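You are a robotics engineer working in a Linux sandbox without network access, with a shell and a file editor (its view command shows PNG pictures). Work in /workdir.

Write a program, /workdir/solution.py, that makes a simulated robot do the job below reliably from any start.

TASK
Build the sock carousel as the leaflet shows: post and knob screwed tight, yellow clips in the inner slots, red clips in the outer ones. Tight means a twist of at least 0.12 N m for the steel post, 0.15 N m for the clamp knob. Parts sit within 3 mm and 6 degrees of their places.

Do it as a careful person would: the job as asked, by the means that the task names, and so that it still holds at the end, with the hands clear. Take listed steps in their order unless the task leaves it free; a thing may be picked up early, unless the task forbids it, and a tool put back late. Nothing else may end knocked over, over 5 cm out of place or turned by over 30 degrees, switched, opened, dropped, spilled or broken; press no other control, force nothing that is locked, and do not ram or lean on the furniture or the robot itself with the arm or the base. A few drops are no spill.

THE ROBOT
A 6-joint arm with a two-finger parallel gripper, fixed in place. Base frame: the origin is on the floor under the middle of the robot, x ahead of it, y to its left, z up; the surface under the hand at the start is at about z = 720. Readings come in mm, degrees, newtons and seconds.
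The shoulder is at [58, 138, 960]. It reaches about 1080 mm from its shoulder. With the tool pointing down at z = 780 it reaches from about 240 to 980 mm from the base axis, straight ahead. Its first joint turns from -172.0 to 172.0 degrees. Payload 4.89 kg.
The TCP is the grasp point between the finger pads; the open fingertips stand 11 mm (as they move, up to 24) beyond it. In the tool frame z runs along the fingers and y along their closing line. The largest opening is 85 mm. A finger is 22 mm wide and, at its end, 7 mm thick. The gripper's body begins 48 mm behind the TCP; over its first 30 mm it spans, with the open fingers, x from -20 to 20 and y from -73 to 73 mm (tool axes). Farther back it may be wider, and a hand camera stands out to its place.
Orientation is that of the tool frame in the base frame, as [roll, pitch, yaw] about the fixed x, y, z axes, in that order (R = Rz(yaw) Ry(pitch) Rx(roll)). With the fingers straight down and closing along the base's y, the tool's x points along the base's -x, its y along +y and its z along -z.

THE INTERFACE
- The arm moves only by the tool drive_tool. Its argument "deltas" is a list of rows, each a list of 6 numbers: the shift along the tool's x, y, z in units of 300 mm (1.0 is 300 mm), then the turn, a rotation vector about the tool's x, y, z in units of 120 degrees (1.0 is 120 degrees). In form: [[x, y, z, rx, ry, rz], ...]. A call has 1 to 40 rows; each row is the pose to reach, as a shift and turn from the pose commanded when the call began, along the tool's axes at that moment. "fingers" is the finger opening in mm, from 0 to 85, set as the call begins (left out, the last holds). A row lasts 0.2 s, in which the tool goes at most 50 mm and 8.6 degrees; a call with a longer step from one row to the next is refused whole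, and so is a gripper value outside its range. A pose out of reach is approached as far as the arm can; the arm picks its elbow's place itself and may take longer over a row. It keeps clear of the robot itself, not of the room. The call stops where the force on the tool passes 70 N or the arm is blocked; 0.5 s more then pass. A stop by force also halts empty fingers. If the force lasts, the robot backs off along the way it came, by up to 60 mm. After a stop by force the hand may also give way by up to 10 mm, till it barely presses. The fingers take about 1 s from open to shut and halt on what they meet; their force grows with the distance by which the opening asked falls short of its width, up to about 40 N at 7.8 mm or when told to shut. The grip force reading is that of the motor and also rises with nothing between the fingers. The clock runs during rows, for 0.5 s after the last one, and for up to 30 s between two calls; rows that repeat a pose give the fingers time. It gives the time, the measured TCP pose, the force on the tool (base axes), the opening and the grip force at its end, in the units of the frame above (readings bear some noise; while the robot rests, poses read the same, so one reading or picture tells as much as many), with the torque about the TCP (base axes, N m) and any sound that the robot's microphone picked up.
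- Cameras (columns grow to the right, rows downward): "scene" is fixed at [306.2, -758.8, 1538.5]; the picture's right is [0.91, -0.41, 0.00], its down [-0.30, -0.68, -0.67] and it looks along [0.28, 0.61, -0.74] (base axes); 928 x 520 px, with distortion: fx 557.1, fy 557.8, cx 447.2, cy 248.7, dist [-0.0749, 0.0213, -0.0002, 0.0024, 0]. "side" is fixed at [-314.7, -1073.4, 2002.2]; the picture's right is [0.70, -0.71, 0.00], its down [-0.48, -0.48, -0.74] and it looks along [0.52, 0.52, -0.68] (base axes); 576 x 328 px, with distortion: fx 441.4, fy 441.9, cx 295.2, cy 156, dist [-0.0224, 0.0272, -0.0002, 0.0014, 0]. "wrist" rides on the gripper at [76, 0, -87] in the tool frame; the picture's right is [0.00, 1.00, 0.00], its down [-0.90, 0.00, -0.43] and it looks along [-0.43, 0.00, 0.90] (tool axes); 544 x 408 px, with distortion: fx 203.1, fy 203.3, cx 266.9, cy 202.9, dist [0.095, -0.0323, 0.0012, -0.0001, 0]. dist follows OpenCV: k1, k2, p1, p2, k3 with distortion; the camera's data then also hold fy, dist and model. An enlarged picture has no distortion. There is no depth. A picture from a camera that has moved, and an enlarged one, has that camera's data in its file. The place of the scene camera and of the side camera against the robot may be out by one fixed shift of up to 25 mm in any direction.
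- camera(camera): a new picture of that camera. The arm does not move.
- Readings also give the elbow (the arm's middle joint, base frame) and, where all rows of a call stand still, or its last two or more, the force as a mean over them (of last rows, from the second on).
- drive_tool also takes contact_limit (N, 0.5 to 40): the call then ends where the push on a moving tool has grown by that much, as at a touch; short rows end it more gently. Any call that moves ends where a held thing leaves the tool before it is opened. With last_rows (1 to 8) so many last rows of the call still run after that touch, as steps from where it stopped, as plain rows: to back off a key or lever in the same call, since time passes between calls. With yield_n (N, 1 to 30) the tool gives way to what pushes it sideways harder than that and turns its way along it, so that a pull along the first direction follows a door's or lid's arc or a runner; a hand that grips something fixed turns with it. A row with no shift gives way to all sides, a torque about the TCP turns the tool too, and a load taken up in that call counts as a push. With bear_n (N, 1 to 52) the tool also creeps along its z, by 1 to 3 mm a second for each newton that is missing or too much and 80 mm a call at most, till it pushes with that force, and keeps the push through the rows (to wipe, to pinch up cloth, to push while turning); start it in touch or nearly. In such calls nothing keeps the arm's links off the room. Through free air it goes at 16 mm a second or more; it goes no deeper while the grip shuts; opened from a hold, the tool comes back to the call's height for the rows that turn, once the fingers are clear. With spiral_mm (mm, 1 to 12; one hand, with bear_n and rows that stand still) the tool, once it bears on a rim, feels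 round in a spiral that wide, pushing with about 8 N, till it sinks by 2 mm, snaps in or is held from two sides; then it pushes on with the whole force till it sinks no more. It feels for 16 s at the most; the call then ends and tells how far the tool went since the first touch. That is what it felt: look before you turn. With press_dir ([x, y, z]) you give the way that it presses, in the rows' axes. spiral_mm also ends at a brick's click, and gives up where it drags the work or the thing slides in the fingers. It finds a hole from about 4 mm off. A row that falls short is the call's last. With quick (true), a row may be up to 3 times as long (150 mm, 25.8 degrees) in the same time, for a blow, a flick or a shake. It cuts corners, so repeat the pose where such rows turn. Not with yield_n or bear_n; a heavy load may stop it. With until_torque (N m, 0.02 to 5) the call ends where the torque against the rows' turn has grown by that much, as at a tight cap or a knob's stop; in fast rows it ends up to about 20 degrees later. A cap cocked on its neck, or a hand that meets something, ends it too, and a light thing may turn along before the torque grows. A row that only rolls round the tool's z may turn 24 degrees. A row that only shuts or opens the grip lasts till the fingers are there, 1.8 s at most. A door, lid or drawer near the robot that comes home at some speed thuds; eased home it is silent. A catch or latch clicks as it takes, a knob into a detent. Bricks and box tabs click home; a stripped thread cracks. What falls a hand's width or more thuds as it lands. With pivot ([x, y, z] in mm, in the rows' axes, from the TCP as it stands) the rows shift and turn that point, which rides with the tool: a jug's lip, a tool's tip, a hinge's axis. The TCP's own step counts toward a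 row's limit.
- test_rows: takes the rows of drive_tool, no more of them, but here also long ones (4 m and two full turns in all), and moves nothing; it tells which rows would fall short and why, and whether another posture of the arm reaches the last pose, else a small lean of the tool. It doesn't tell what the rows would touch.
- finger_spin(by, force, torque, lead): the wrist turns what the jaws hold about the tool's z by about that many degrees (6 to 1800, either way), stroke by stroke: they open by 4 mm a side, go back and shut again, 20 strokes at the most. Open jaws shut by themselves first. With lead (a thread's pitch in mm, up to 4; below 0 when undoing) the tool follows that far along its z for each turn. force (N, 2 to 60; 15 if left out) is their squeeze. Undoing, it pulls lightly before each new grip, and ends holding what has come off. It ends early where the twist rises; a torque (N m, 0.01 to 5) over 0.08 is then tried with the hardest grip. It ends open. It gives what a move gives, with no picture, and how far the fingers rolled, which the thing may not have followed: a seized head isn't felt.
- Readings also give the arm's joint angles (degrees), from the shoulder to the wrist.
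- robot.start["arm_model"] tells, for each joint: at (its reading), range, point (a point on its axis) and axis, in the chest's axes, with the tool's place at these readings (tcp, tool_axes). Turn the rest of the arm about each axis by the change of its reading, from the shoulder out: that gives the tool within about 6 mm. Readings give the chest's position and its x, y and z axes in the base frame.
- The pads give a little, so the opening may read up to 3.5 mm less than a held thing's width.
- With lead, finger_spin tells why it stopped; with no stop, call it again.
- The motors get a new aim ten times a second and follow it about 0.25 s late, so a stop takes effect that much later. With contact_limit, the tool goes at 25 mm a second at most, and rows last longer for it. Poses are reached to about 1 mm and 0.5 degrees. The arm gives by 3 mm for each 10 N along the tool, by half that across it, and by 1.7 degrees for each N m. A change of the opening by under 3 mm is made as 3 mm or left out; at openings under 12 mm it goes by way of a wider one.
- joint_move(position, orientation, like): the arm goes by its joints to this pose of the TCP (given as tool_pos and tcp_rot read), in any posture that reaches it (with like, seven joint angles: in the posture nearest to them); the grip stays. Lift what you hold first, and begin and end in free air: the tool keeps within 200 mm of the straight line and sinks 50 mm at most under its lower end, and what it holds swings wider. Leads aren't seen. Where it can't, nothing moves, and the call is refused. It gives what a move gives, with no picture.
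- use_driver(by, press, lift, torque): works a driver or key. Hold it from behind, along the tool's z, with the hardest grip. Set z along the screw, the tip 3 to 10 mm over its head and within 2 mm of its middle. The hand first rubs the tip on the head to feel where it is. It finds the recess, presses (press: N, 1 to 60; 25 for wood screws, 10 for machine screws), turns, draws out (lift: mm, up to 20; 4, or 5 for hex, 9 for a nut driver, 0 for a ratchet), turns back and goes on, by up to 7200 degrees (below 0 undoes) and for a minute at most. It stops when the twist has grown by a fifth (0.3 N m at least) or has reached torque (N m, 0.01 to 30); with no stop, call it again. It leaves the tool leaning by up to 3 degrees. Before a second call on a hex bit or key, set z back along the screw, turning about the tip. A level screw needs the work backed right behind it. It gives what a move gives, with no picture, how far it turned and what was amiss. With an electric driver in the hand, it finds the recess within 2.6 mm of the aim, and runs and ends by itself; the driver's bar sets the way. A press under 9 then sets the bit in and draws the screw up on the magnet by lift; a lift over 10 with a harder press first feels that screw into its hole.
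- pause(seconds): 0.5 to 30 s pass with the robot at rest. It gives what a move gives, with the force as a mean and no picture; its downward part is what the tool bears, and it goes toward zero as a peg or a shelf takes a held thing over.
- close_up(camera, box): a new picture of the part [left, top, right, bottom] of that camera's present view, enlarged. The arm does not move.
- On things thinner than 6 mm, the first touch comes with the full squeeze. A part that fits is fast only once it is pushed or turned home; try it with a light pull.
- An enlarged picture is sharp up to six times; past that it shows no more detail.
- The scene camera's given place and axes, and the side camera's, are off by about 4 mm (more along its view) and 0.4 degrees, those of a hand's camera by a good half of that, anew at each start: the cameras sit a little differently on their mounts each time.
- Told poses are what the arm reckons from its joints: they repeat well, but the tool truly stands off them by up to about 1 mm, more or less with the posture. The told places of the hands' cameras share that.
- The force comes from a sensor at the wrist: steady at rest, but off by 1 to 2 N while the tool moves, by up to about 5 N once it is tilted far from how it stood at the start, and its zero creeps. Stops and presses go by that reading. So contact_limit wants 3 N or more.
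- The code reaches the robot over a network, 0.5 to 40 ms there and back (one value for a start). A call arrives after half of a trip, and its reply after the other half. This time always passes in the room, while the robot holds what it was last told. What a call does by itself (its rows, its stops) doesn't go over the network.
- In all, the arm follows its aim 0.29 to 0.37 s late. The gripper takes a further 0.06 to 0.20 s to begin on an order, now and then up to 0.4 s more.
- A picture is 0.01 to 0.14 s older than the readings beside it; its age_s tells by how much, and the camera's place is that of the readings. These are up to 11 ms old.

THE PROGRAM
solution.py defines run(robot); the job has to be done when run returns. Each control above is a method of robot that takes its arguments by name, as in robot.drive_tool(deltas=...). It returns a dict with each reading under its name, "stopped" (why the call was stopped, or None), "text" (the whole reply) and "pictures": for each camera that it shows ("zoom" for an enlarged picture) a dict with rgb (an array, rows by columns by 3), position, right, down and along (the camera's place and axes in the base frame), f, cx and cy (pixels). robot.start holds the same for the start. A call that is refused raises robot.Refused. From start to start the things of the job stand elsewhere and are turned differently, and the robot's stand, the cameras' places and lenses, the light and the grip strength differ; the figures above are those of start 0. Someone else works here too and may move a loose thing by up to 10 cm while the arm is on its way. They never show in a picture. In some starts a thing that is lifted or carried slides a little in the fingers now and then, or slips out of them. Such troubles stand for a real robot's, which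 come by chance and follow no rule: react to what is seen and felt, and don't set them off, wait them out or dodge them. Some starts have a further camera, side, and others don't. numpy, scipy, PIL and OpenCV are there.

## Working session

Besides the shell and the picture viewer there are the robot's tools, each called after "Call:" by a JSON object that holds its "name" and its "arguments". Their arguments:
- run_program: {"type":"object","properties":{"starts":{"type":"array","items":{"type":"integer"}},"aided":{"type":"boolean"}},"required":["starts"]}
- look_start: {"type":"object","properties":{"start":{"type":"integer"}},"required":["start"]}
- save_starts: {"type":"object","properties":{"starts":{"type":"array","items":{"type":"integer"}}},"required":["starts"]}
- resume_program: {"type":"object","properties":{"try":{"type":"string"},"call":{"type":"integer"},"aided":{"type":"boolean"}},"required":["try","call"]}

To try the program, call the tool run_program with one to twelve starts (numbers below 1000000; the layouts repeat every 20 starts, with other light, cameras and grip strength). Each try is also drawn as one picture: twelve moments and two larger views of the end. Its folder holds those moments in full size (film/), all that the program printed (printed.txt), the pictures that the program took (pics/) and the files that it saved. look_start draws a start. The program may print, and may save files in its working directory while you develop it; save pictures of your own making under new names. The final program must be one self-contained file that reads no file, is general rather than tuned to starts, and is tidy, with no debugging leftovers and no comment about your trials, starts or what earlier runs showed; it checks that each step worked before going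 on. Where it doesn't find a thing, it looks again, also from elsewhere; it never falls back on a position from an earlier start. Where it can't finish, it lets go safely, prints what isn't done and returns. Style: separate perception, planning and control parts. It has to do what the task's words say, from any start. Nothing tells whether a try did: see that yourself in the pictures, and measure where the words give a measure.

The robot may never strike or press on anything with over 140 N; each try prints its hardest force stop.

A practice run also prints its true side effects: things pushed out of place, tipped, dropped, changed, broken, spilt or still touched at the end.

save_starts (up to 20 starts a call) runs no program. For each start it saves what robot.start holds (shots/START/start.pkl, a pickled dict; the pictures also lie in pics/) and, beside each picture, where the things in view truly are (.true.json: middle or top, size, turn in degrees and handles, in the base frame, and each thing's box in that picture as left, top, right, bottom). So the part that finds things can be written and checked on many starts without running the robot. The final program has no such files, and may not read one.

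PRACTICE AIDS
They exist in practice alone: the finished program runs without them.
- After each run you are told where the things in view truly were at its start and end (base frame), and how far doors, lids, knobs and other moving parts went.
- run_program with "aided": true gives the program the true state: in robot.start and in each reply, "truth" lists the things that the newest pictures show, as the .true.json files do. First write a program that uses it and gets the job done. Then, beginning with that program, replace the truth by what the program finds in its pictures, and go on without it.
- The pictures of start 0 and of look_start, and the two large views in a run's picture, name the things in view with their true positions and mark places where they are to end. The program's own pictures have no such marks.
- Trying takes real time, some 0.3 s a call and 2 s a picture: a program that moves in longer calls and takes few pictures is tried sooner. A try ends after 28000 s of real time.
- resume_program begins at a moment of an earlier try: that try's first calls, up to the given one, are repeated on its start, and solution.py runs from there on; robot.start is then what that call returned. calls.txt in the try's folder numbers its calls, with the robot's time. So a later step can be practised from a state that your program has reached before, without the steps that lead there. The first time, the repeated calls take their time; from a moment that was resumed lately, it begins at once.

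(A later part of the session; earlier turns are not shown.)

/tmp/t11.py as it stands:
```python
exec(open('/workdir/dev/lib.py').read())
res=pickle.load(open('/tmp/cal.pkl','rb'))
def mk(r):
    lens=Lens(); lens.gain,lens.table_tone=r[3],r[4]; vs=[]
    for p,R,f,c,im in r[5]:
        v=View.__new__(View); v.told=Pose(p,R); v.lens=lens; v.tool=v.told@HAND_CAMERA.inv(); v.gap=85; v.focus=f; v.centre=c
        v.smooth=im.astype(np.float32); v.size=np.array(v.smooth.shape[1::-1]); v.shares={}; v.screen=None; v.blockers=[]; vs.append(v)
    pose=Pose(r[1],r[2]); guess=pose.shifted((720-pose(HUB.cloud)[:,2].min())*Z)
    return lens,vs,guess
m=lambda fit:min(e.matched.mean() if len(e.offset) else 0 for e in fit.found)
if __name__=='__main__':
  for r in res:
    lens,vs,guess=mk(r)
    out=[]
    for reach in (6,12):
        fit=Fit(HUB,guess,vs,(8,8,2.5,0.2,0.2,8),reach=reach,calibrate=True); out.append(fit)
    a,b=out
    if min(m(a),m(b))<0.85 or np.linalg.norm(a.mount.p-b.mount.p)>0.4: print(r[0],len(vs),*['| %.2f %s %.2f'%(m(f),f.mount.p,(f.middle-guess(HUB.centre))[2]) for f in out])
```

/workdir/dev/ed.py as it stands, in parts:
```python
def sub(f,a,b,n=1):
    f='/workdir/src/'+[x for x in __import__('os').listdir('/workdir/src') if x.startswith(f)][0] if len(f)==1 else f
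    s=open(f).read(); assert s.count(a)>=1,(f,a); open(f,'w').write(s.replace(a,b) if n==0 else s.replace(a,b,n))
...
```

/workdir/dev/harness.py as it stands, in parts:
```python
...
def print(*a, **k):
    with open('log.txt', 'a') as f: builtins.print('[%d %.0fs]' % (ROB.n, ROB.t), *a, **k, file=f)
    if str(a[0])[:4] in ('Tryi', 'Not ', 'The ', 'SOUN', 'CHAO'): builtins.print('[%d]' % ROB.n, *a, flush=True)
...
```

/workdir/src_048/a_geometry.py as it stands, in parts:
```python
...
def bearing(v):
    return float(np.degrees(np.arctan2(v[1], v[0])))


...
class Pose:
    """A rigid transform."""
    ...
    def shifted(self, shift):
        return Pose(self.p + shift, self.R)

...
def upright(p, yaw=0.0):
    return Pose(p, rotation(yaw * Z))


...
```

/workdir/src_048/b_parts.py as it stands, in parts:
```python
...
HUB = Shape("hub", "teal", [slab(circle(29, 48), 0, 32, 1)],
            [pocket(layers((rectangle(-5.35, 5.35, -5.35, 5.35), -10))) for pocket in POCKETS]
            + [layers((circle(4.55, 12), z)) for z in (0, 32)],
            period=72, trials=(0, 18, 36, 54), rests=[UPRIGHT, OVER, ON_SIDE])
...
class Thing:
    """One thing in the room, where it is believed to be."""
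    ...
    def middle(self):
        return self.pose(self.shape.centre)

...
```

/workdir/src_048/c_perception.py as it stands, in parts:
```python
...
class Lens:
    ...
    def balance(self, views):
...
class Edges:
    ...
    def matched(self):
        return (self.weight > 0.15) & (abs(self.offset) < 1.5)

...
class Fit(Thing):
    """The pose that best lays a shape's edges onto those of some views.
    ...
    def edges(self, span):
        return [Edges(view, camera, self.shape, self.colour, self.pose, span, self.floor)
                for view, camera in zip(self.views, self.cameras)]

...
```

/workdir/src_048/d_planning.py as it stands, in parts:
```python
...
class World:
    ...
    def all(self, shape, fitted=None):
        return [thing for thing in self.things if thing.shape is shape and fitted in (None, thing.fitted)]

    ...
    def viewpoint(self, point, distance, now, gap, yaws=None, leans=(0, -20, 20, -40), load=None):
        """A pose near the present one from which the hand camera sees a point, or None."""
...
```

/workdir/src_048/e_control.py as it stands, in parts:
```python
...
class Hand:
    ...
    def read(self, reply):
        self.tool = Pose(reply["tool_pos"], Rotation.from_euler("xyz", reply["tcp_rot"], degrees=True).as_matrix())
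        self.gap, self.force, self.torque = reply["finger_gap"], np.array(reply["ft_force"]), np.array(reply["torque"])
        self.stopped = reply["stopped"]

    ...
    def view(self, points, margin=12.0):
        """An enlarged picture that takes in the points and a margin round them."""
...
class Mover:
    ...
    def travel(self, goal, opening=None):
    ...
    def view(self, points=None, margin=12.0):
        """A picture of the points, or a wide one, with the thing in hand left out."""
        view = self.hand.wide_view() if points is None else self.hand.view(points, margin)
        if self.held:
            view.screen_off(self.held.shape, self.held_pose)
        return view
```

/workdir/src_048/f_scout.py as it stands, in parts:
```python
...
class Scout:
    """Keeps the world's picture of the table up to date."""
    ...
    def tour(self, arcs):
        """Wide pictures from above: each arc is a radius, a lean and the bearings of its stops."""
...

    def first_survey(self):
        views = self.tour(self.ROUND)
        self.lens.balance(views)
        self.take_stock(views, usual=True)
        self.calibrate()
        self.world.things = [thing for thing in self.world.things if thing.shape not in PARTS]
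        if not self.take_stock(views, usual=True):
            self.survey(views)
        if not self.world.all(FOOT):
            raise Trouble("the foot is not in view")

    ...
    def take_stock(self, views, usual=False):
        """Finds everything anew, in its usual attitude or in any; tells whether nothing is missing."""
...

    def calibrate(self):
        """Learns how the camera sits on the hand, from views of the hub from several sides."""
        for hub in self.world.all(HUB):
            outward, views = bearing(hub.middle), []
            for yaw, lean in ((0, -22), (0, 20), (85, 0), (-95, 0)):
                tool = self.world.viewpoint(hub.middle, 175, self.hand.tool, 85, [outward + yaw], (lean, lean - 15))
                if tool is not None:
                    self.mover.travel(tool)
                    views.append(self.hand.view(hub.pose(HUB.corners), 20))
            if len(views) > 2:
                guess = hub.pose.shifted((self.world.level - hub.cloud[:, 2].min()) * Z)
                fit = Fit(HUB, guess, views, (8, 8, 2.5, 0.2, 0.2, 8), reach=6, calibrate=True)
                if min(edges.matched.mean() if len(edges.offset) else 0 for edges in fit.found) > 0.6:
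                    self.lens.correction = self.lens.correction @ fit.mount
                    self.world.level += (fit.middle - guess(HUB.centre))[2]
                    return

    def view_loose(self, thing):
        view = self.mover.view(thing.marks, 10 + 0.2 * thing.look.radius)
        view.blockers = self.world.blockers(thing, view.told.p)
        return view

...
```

View /tmp/m.png

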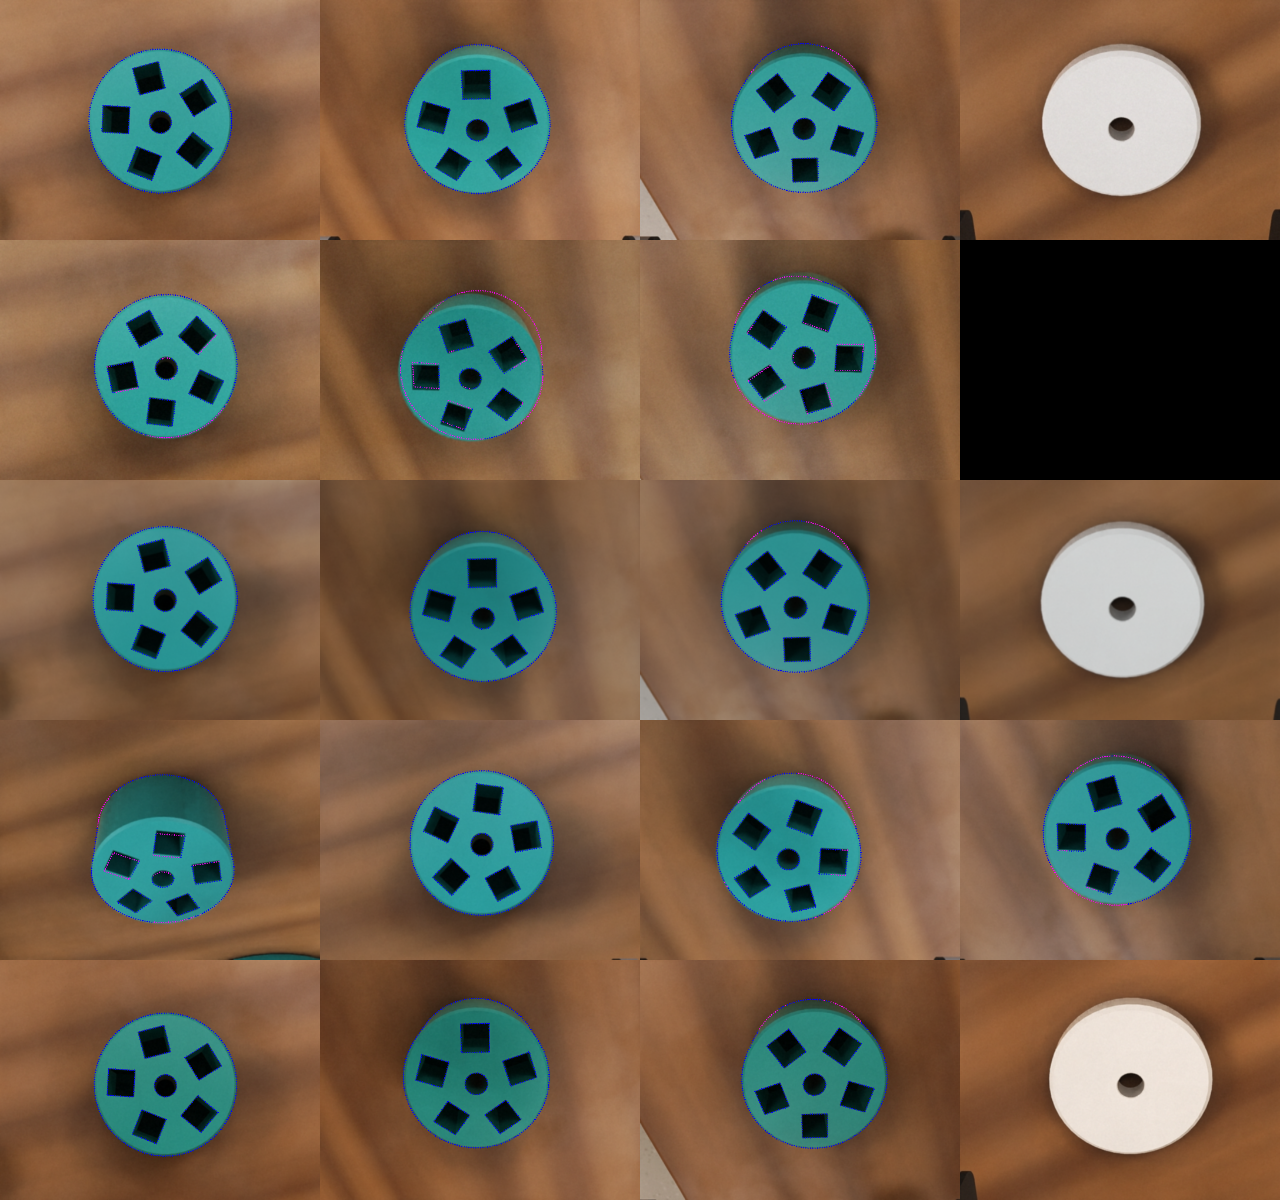

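```bash
cd /workdir && cat > /tmp/e.py <<'E'
exec(open('/workdir/dev/ed.py').read())
sub('f','''    def first_survey(self):
        views = self.tour(self.ROUND)
        self.lens.balance(views)
        self.take_stock(views, usual=True)
        self.calibrate()
''','''    def first_survey(self):
        """Finds the parts roughly, learns from the hub how the camera sits, and finds them again exactly."""
        for _ in range(4):
            views = self.tour(self.ROUND)
            self.lens.balance(views)
            self.take_stock(views, usual=True)
            if any(self.calibrate(hub) for hub in self.world.all(HUB)):
                break
''')
s=open('/workdir/src/f_scout.py').read()
a=s.index('    def calibrate(self):'); b=s.index('    def view_loose(self')
s=s[:a]+'''    def calibrate(self, hub):
        """Learns the camera's mount and the table's height from views of the hub; tells whether they all agree."""
        outward, views = bearing(hub.middle), []
        for yaw, lean in ((0, -22), (0, 20), (85, 0), (-95, 0)):
            tool = self.world.viewpoint(hub.middle, 175, self.hand.tool, 85, [outward + yaw], (lean, lean - 15))
            if tool is not None:
                self.mover.travel(tool)
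                views.append(self.hand.view(hub.pose(HUB.corners), 20))
        if len(views) < 3:
            return False
        guess = upright((*hub.middle[:2], self.world.level), hub.pose.yaw)
        fit = Fit(HUB, guess, views, (8, 8, 2.5, 0.5, 0.5, 8), reach=8, calibrate=True)
        agree = all(edges.matched.sum() > 0.75 * len(edges.offset) for edges in fit.found)
        if agree:
            self.lens.correction = self.lens.correction @ fit.mount
            self.world.level = fit.pose.p[2]
        return agree

'''+s[b:]
open('/workdir/src/f_scout.py','w').write(s)
E
python3 /tmp/e.py; cat > /tmp/t13.py <<'E'
__name__='x'
exec(open('/tmp/t11.py').read())
worst=[]
for r in res:
    lens,vs,guess=mk(r)
    if r[0][-3:] in ('162','182','202'): vs=vs[:3]
    old=Fit(HUB,guess,vs,(8,8,2.5,0.2,0.2,8),reach=6,calibrate=True)
    hub=Thing(HUB,Pose(r[1],r[2]))
    new=Fit(HUB,upright((*hub.middle[:2],720),hub.pose.yaw),vs,(8,8,2.5,0.5,0.5,8),reach=8,calibrate=True)
    lo,ln=720+(old.middle-guess(HUB.centre))[2],new.pose.p[2]
    worst.append((round(m(new),2),round(ln,1)))
    if m(new)<0.85 or np.linalg.norm(old.mount.p-new.mount.p)>0.3 or abs(lo-ln)>0.3: print(r[0],len(vs),round(hub.pose.tilt,1),'| %.2f %s %.2f'%(m(old),old.mount.p,lo),'| %.2f %s %.2f'%(m(new),new.mount.p,ln))
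print(sorted(float(a) for a,b in worst)); print(sorted(float(b) for a,b in worst if a>.75))
E
python3 /tmp/t13.py
```

```text
037_start169 4 0.1 | 0.00 [0. 0. 0.] 720.00 | 0.00 [0. 0. 0.] 720.00
039_start171 4 0.0 | 0.01 [-0.15 -0.37 -0.04] 720.30 | 0.02 [-0.08 -0.76 -0.65] 719.31
039_start180 3 7.3 | 0.50 [1.77 1.05 2.25] 716.32 | 0.93 [ 0.86 -0.12  2.08] 719.82
041_start194 4 4.6 | 0.74 [ 3.64  3.68 -0.69] 717.92 | 0.98 [ 2.92  1.24 -0.58] 719.63
048_start215 4 0.1 | 0.00 [ 1.26  1.08 -1.28] 717.49 | 0.00 [ 1.21  0.91 -1.4 ] 717.56
[0.0, 0.0, 0.02, 0.9, 0.9, 0.91, 0.91, 0.91, 0.91, 0.91, 0.91, 0.91, 0.91, 0.92, 0.92, 0.92, 0.92, 0.92, 0.92, 0.92, 0.93, 0.93, 0.93, 0.93, 0.93, 0.93, 0.93, 0.93, 0.93, 0.93, 0.93, 0.93, 0.93, 0.93, 0.94, 0.94, 0.94, 0.94, 0.94, 0.94, 0.94, 0.94, 0.94, 0.94, 0.94, 0.94, 0.94, 0.95, 0.95, 0.95, 0.95, 0.95, 0.95, 0.95, 0.96, 0.96, 0.96, 0.96, 0.96, 0.98]
[718.5, 718.5, 718.6, 718.6, 718.6, 718.6, 718.7, 718.7, 718.7, 718.8, 718.8, 718.8, 718.9, 718.9, 718.9, 719.0, 719.0, 719.0, 719.0, 719.1, 719.1, 719.1, 719.1, 719.1, 719.1, 719.1, 719.2, 719.2, 719.4, 719.4, 719.5, 719.5, 719.5, 719.5, 719.5, 719.5, 719.5, 719.6, 719.6, 719.6, 719.6, 719.6, 719.7, 719.7, 719.7, 719.7, 719.7, 719.8, 719.8, 719.8, 719.8, 719.8, 719.8, 719.9, 719.9, 719.9, 720.0]
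```

```bash
cd /workdir && cat build.sh; sed -n 120,200p dev/harness.py; awk 'length>120' src/*.py
```

```text
#!/bin/bash
# build.sh final | build.sh dev [resume.pkl] [stop-text] [experiment.py]
cd /workdir
if [ "$1" = final ]; then cat src/*.py > solution.py
else { cat src/*.py dev/harness.py; echo "RESUME='${2:+/workdir/$2}'; STOP='$3'; EXPERIMENT=None"; [ -n "$4" ] && cat "$4"; } > solution.py; fi
python3 -m py_compile solution.py && wc -l solution.py
    def persistent_id(s, o):
        if isinstance(o, Shape): return next(k for k, v in SHAPES.items() if v is o)
        if o is ROB: return 'ROB'
        if isinstance(o, type) and o.__name__ in globals() and globals()[o.__name__] is o: return 'cls:' + o.__name__
class OldGrip:
    def __new__(c, *a): return Grip(*a)
class Un(pickle.Unpickler):
    def persistent_load(s, k): return ROB if k == 'ROB' else OldGrip if k == 'cls:Grip' else globals()[k[4:]] if k.startswith('cls:') else SHAPES[k]
JOB = [None]; _box = Hand.view_box
def view_box(self, *a):
    v = _box(self, *a); j = JOB[0]; nm = lambda s: next(k for k, x in SHAPES.items() if x is s); m = j.mover
    with open('snap.pkl', 'ab') as f: pickle.dump((ROB.n, self.tool.p, self.tool.R, self.gap, m.held and (nm(m.held.shape), m.in_hand.p, m.in_hand.R), [(nm(t.shape), t.pose.p, t.pose.R, t.fitted) for t in j.world.things]), f)
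    return v
Hand.view_box = view_box
_next = Job.steps_left; SAVED = set(); LAST = [None]
def steps_left(self):
    JOB[0] = self
    if ROB.n not in SAVED:
        SAVED.add(ROB.n); self.hand.camera = {k: (v if k != 'rgb' else np.zeros(v.shape[:2] + (0,))) for k, v in self.hand.camera.items()}
        with open('ck%04d.pkl' % ROB.n, 'wb') as f: Pk(f).dump(self)
    r = _next(self)
    if r and (len(r) != LAST[0]): LAST[0] = len(r); print('STEP', r[0][0])
    if r and STOP and STOP in r[0][0]: return []
    return r
Job.steps_left = steps_left
_travel = Mover.travel; CHAOS = {}; RNG = [None]
def travel(self, goal, opening=None):
    # dev only: drop the thing in hand on purpose, to practise the recovery
    if self.held and CHAOS.get(self.held.shape.name, [0, 0])[0] > 0:
        if RNG[0] is None: RNG[0] = np.random.default_rng(int(abs(self.hand.tool.p[0]) * 1000))
        c = CHAOS[self.held.shape.name]
        if RNG[0].random() < c[1]:
            c[0] -= 1
            legs = self.world.obstacles().way(self.hand.tool, goal, self.hand.gap, self.load); poses = sum(legs, [])
            k = int(RNG[0].random() * len(poses)) + 1; left = k; part = []
            for leg in legs:
                if left > 0: part.append(leg[:left]); left -= len(leg)
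            self.hand.along(part); print('CHAOS drop', self.held.shape.name, 'share %.2f' % (k / len(poses)), 'at', self.held_pose.p.round())
            self.hand.set_fingers(self.grip.width + 6); self.hand.set_fingers(0); self.check_hold()
    return _travel(self, goal, opening)
Mover.travel = travel
_run = run
def run(robot):
    global ROB
    if RESUME:
        ROB = Counting(robot, int(RESUME[-8:-4])); job = Un(open(RESUME, 'rb')).load()
        JOB[0] = job
        if EXPERIMENT: EXPERIMENT(job)
        else: job.work(); job.finish()
    else:
        ROB = Counting(robot); _run(ROB)
```

```bash
cd /workdir && cat > /tmp/x_cal.py <<'E'
_cal = Scout.calibrate; TRIES = [0]
def calibrate(self, hub):
    TRIES[0] += 1
    if TRIES[0] == 1: hub.pose = hub.pose.shifted(np.array([40, -35, 0.]))
    r = _cal(self, hub); builtins.print('calibrate', TRIES[0], r, self.lens.correction.p, round(self.world.level, 2)); return r
Scout.calibrate = calibrate
E
./build.sh dev "" "fit the post" /tmp/x_cal.py
```

```text
2403 solution.py
```

Call:
{"name": "run_program", "arguments": {"starts": [215,180,194]}}

```text
start 215: the program ran to its end; ended at 142 s after 66 calls; force stops 0; side effects: none; picture: runs/050_start215/film.png
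truly, at the start (base frame, mm): carousel foot middle [849.0, -219.0, 738.0], turned 90.0 degrees; pocketed hub middle [784.0, 21.0, 736.0], turned 56.0 degrees; white carousel arm middle [477.0, 100.0, 726.0], turned -75.0 degrees; white carousel arm middle [806.0, 207.0, 743.0], turned -169.0 degrees; white carousel arm middle [615.0, -4.0, 726.0], turned 82.0 degrees; white carousel arm middle [789.0, -90.0, 726.0], turned -161.0 degrees; white carousel arm middle [535.0, 275.0, 730.0], turned 105.0 degrees; round hub cover middle [694.0, -248.0, 725.0], turned -162.0 degrees; yellow sock clip middle [545.0, -347.0, 764.0], turned -86.0 degrees; yellow sock clip middle [595.0, -343.0, 764.0], turned -86.0 degrees; yellow sock clip middle [644.0, -340.0, 764.0], turned -86.0 degrees; yellow sock clip middle [694.0, -336.0, 764.0], turned -86.0 degrees; yellow sock clip middle [744.0, -332.0, 764.0], turned -86.0 degrees; red sock clip middle [486.0, -439.0, 764.0], turned -87.0 degrees; red sock clip middle [536.0, -436.0, 764.0], turned -87.0 degrees; red sock clip middle [585.0, -433.0, 764.0], turned -87.0 degrees
truly, at the end (base frame, mm): carousel foot middle [849.0, -219.0, 738.0], turned 90.0 degrees; pocketed hub middle [784.0, 21.0, 736.0], turned 56.0 degrees; white carousel arm middle [477.0, 100.0, 726.0], turned -75.0 degrees; white carousel arm middle [806.0, 207.0, 743.0], turned -169.0 degrees; white carousel arm middle [615.0, -4.0, 726.0], turned 82.0 degrees; white carousel arm middle [789.0, -90.0, 726.0], turned -161.0 degrees; white carousel arm middle [535.0, 275.0, 730.0], turned 105.0 degrees; round hub cover middle [694.0, -248.0, 725.0], turned -162.0 degrees; yellow sock clip middle [545.0, -347.0, 764.0], turned -86.0 degrees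; yellow sock clip middle [595.0, -343.0, 764.0], turned -86.0 degrees; yellow sock clip middle [644.0, -340.0, 764.0], turned -86.0 degrees; yellow sock clip middle [694.0, -336.0, 764.0], turned -86.0 degrees; yellow sock clip middle [744.0, -332.0, 764.0], turned -86.0 degrees; red sock clip middle [486.0, -439.0, 764.0], turned -87.0 degrees; red sock clip middle [536.0, -436.0, 764.0], turned -87.0 degrees; red sock clip middle [585.0, -433.0, 764.0], turned -87.0 degrees
calibrate 1 False [0. 0. 0.] 720.0
calibrate 2 True [-2.13  0.56 -3.01] 718.26
[66] The carousel is built.

start 180: the program ran to its end; ended at 137 s after 62 calls; force stops 0; side effects: none; picture: runs/050_start180/film.png
truly, at the start (base frame, mm): carousel foot middle [673.0, -218.0, 738.0], turned -30.0 degrees; pocketed hub middle [440.0, -103.0, 736.0], turned -111.0 degrees; white carousel arm middle [385.0, 173.0, 726.0], turned 72.0 degrees; white carousel arm middle [480.0, 234.0, 739.0], turned -69.0 degrees; white carousel arm middle [740.0, 28.0, 726.0], turned 95.0 degrees; white carousel arm middle [615.0, 39.0, 726.0], turned 17.0 degrees; white carousel arm middle [586.0, 303.0, 730.0], turned 108.0 degrees; round hub cover middle [421.0, 18.0, 725.0], turned 33.0 degrees; yellow sock clip middle [464.0, -382.0, 764.0], turned -90.0 degrees; yellow sock clip middle [514.0, -382.0, 764.0], turned -90.0 degrees; yellow sock clip middle [564.0, -382.0, 764.0], turned -90.0 degrees; yellow sock clip middle [614.0, -381.0, 764.0], turned -90.0 degrees; yellow sock clip middle [664.0, -381.0, 764.0], turned -90.0 degrees; red sock clip middle [409.0, -457.0, 764.0], turned -91.0 degrees; red sock clip middle [459.0, -459.0, 764.0], turned -91.0 degrees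; red sock clip middle [509.0, -460.0, 764.0], turned -91.0 degrees
truly, at the end (base frame, mm): carousel foot middle [673.0, -218.0, 738.0], turned -30.0 degrees; pocketed hub middle [440.0, -103.0, 736.0], turned -111.0 degrees; white carousel arm middle [385.0, 173.0, 726.0], turned 72.0 degrees; white carousel arm middle [480.0, 234.0, 739.0], turned -69.0 degrees; white carousel arm middle [740.0, 28.0, 726.0], turned 95.0 degrees; white carousel arm middle [615.0, 39.0, 726.0], turned 17.0 degrees; white carousel arm middle [586.0, 303.0, 730.0], turned 108.0 degrees; round hub cover middle [421.0, 18.0, 725.0], turned 33.0 degrees; yellow sock clip middle [464.0, -382.0, 764.0], turned -90.0 degrees; yellow sock clip middle [514.0, -382.0, 764.0], turned -90.0 degrees; yellow sock clip middle [564.0, -382.0, 764.0], turned -90.0 degrees; yellow sock clip middle [614.0, -381.0, 764.0], turned -90.0 degrees; yellow sock clip middle [664.0, -381.0, 764.0], turned -90.0 degrees; red sock clip middle [409.0, -457.0, 764.0], turned -91.0 degrees; red sock clip middle [459.0, -459.0, 764.0], turned -91.0 degrees; red sock clip middle [509.0, -460.0, 764.0], turned -91.0 degrees
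calibrate 1 False [0. 0. 0.] 720.0
calibrate 2 True [0.87 0.12 1.82] 720.15
[62] The carousel is built.

start 194: the program ran to its end; ended at 144 s after 66 calls; force stops 0; side effects: none; picture: runs/050_start194/film.png
truly, at the start (base frame, mm): carousel foot middle [814.0, -178.0, 738.0], turned 76.0 degrees; pocketed hub middle [635.0, -197.0, 736.0], turned -7.0 degrees; white carousel arm middle [460.0, 159.0, 726.0], turned -74.0 degrees; white carousel arm middle [600.0, 46.0, 726.0], turned 176.0 degrees; white carousel arm middle [789.0, 25.0, 726.0], turned -129.0 degrees; white carousel arm middle [601.0, 195.0, 737.0], turned -93.0 degrees; white carousel arm middle [784.0, 244.0, 726.0], turned 106.0 degrees; round hub cover middle [504.0, -531.0, 725.0], turned -46.0 degrees; yellow sock clip middle [530.0, -375.0, 764.0], turned -90.0 degrees; yellow sock clip middle [580.0, -375.0, 764.0], turned -90.0 degrees; yellow sock clip middle [630.0, -375.0, 764.0], turned -90.0 degrees; yellow sock clip middle [680.0, -375.0, 764.0], turned -90.0 degrees; yellow sock clip middle [730.0, -375.0, 764.0], turned -90.0 degrees; red sock clip middle [530.0, -450.0, 764.0], turned -90.0 degrees; red sock clip middle [580.0, -450.0, 764.0], turned -90.0 degrees; red sock clip middle [630.0, -450.0, 764.0], turned -90.0 degrees
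truly, at the end (base frame, mm): carousel foot middle [814.0, -178.0, 738.0], turned 76.0 degrees; pocketed hub middle [635.0, -197.0, 736.0], turned -7.0 degrees; white carousel arm middle [460.0, 159.0, 726.0], turned -74.0 degrees; white carousel arm middle [600.0, 46.0, 726.0], turned 176.0 degrees; white carousel arm middle [789.0, 25.0, 726.0], turned -129.0 degrees; white carousel arm middle [601.0, 195.0, 737.0], turned -93.0 degrees; white carousel arm middle [784.0, 244.0, 726.0], turned 106.0 degrees; round hub cover middle [504.0, -531.0, 725.0], turned -46.0 degrees; yellow sock clip middle [530.0, -375.0, 764.0], turned -90.0 degrees; yellow sock clip middle [580.0, -375.0, 764.0], turned -90.0 degrees; yellow sock clip middle [630.0, -375.0, 764.0], turned -90.0 degrees; yellow sock clip middle [680.0, -375.0, 764.0], turned -90.0 degrees; yellow sock clip middle [730.0, -375.0, 764.0], turned -90.0 degrees; red sock clip middle [530.0, -450.0, 764.0], turned -90.0 degrees; red sock clip middle [580.0, -450.0, 764.0], turned -90.0 degrees; red sock clip middle [630.0, -450.0, 764.0], turned -90.0 degrees
calibrate 1 False [0. 0. 0.] 720.0
calibrate 2 True [ 2.79  1.32 -0.92] 720.01
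[66] The carousel is built.
```

```bash
cd /workdir && ./build.sh final && cp solution.py final_051.py && cp -r src src_051 && md5sum solution.py && grep -n "first_survey(self)" -A18 solution.py | head -40
```

```text
2226 solution.py
2a2adcd53e6317d8ac62ff7be6dfee59  solution.py
1585:    def first_survey(self):
1586-        """Finds the parts roughly, learns from the hub how the camera sits, and finds them again exactly."""
1587-        for _ in range(4):
1588-            views = self.tour(self.ROUND)
1589-            self.lens.balance(views)
1590-            self.take_stock(views, usual=True)
1591-            if any(self.calibrate(hub) for hub in self.world.all(HUB)):
1592-                break
1593-        self.world.things = [thing for thing in self.world.things if thing.shape not in PARTS]
1594-        if not self.take_stock(views, usual=True):
1595-            self.survey(views)
1596-        if not self.world.all(FOOT):
1597-            raise Trouble("the foot is not in view")
1598-
1599-    def survey(self, views=None):
1600-        """Looks the whole table over; if something is missing, the arms too, and the table from elsewhere."""
1601-        views = views or self.tour(self.ROUND)
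1602-        if not self.take_stock(views) and not self.search_crown():
1603-            self.take_stock(views + self.tour(self.OTHER_ROUND))
```

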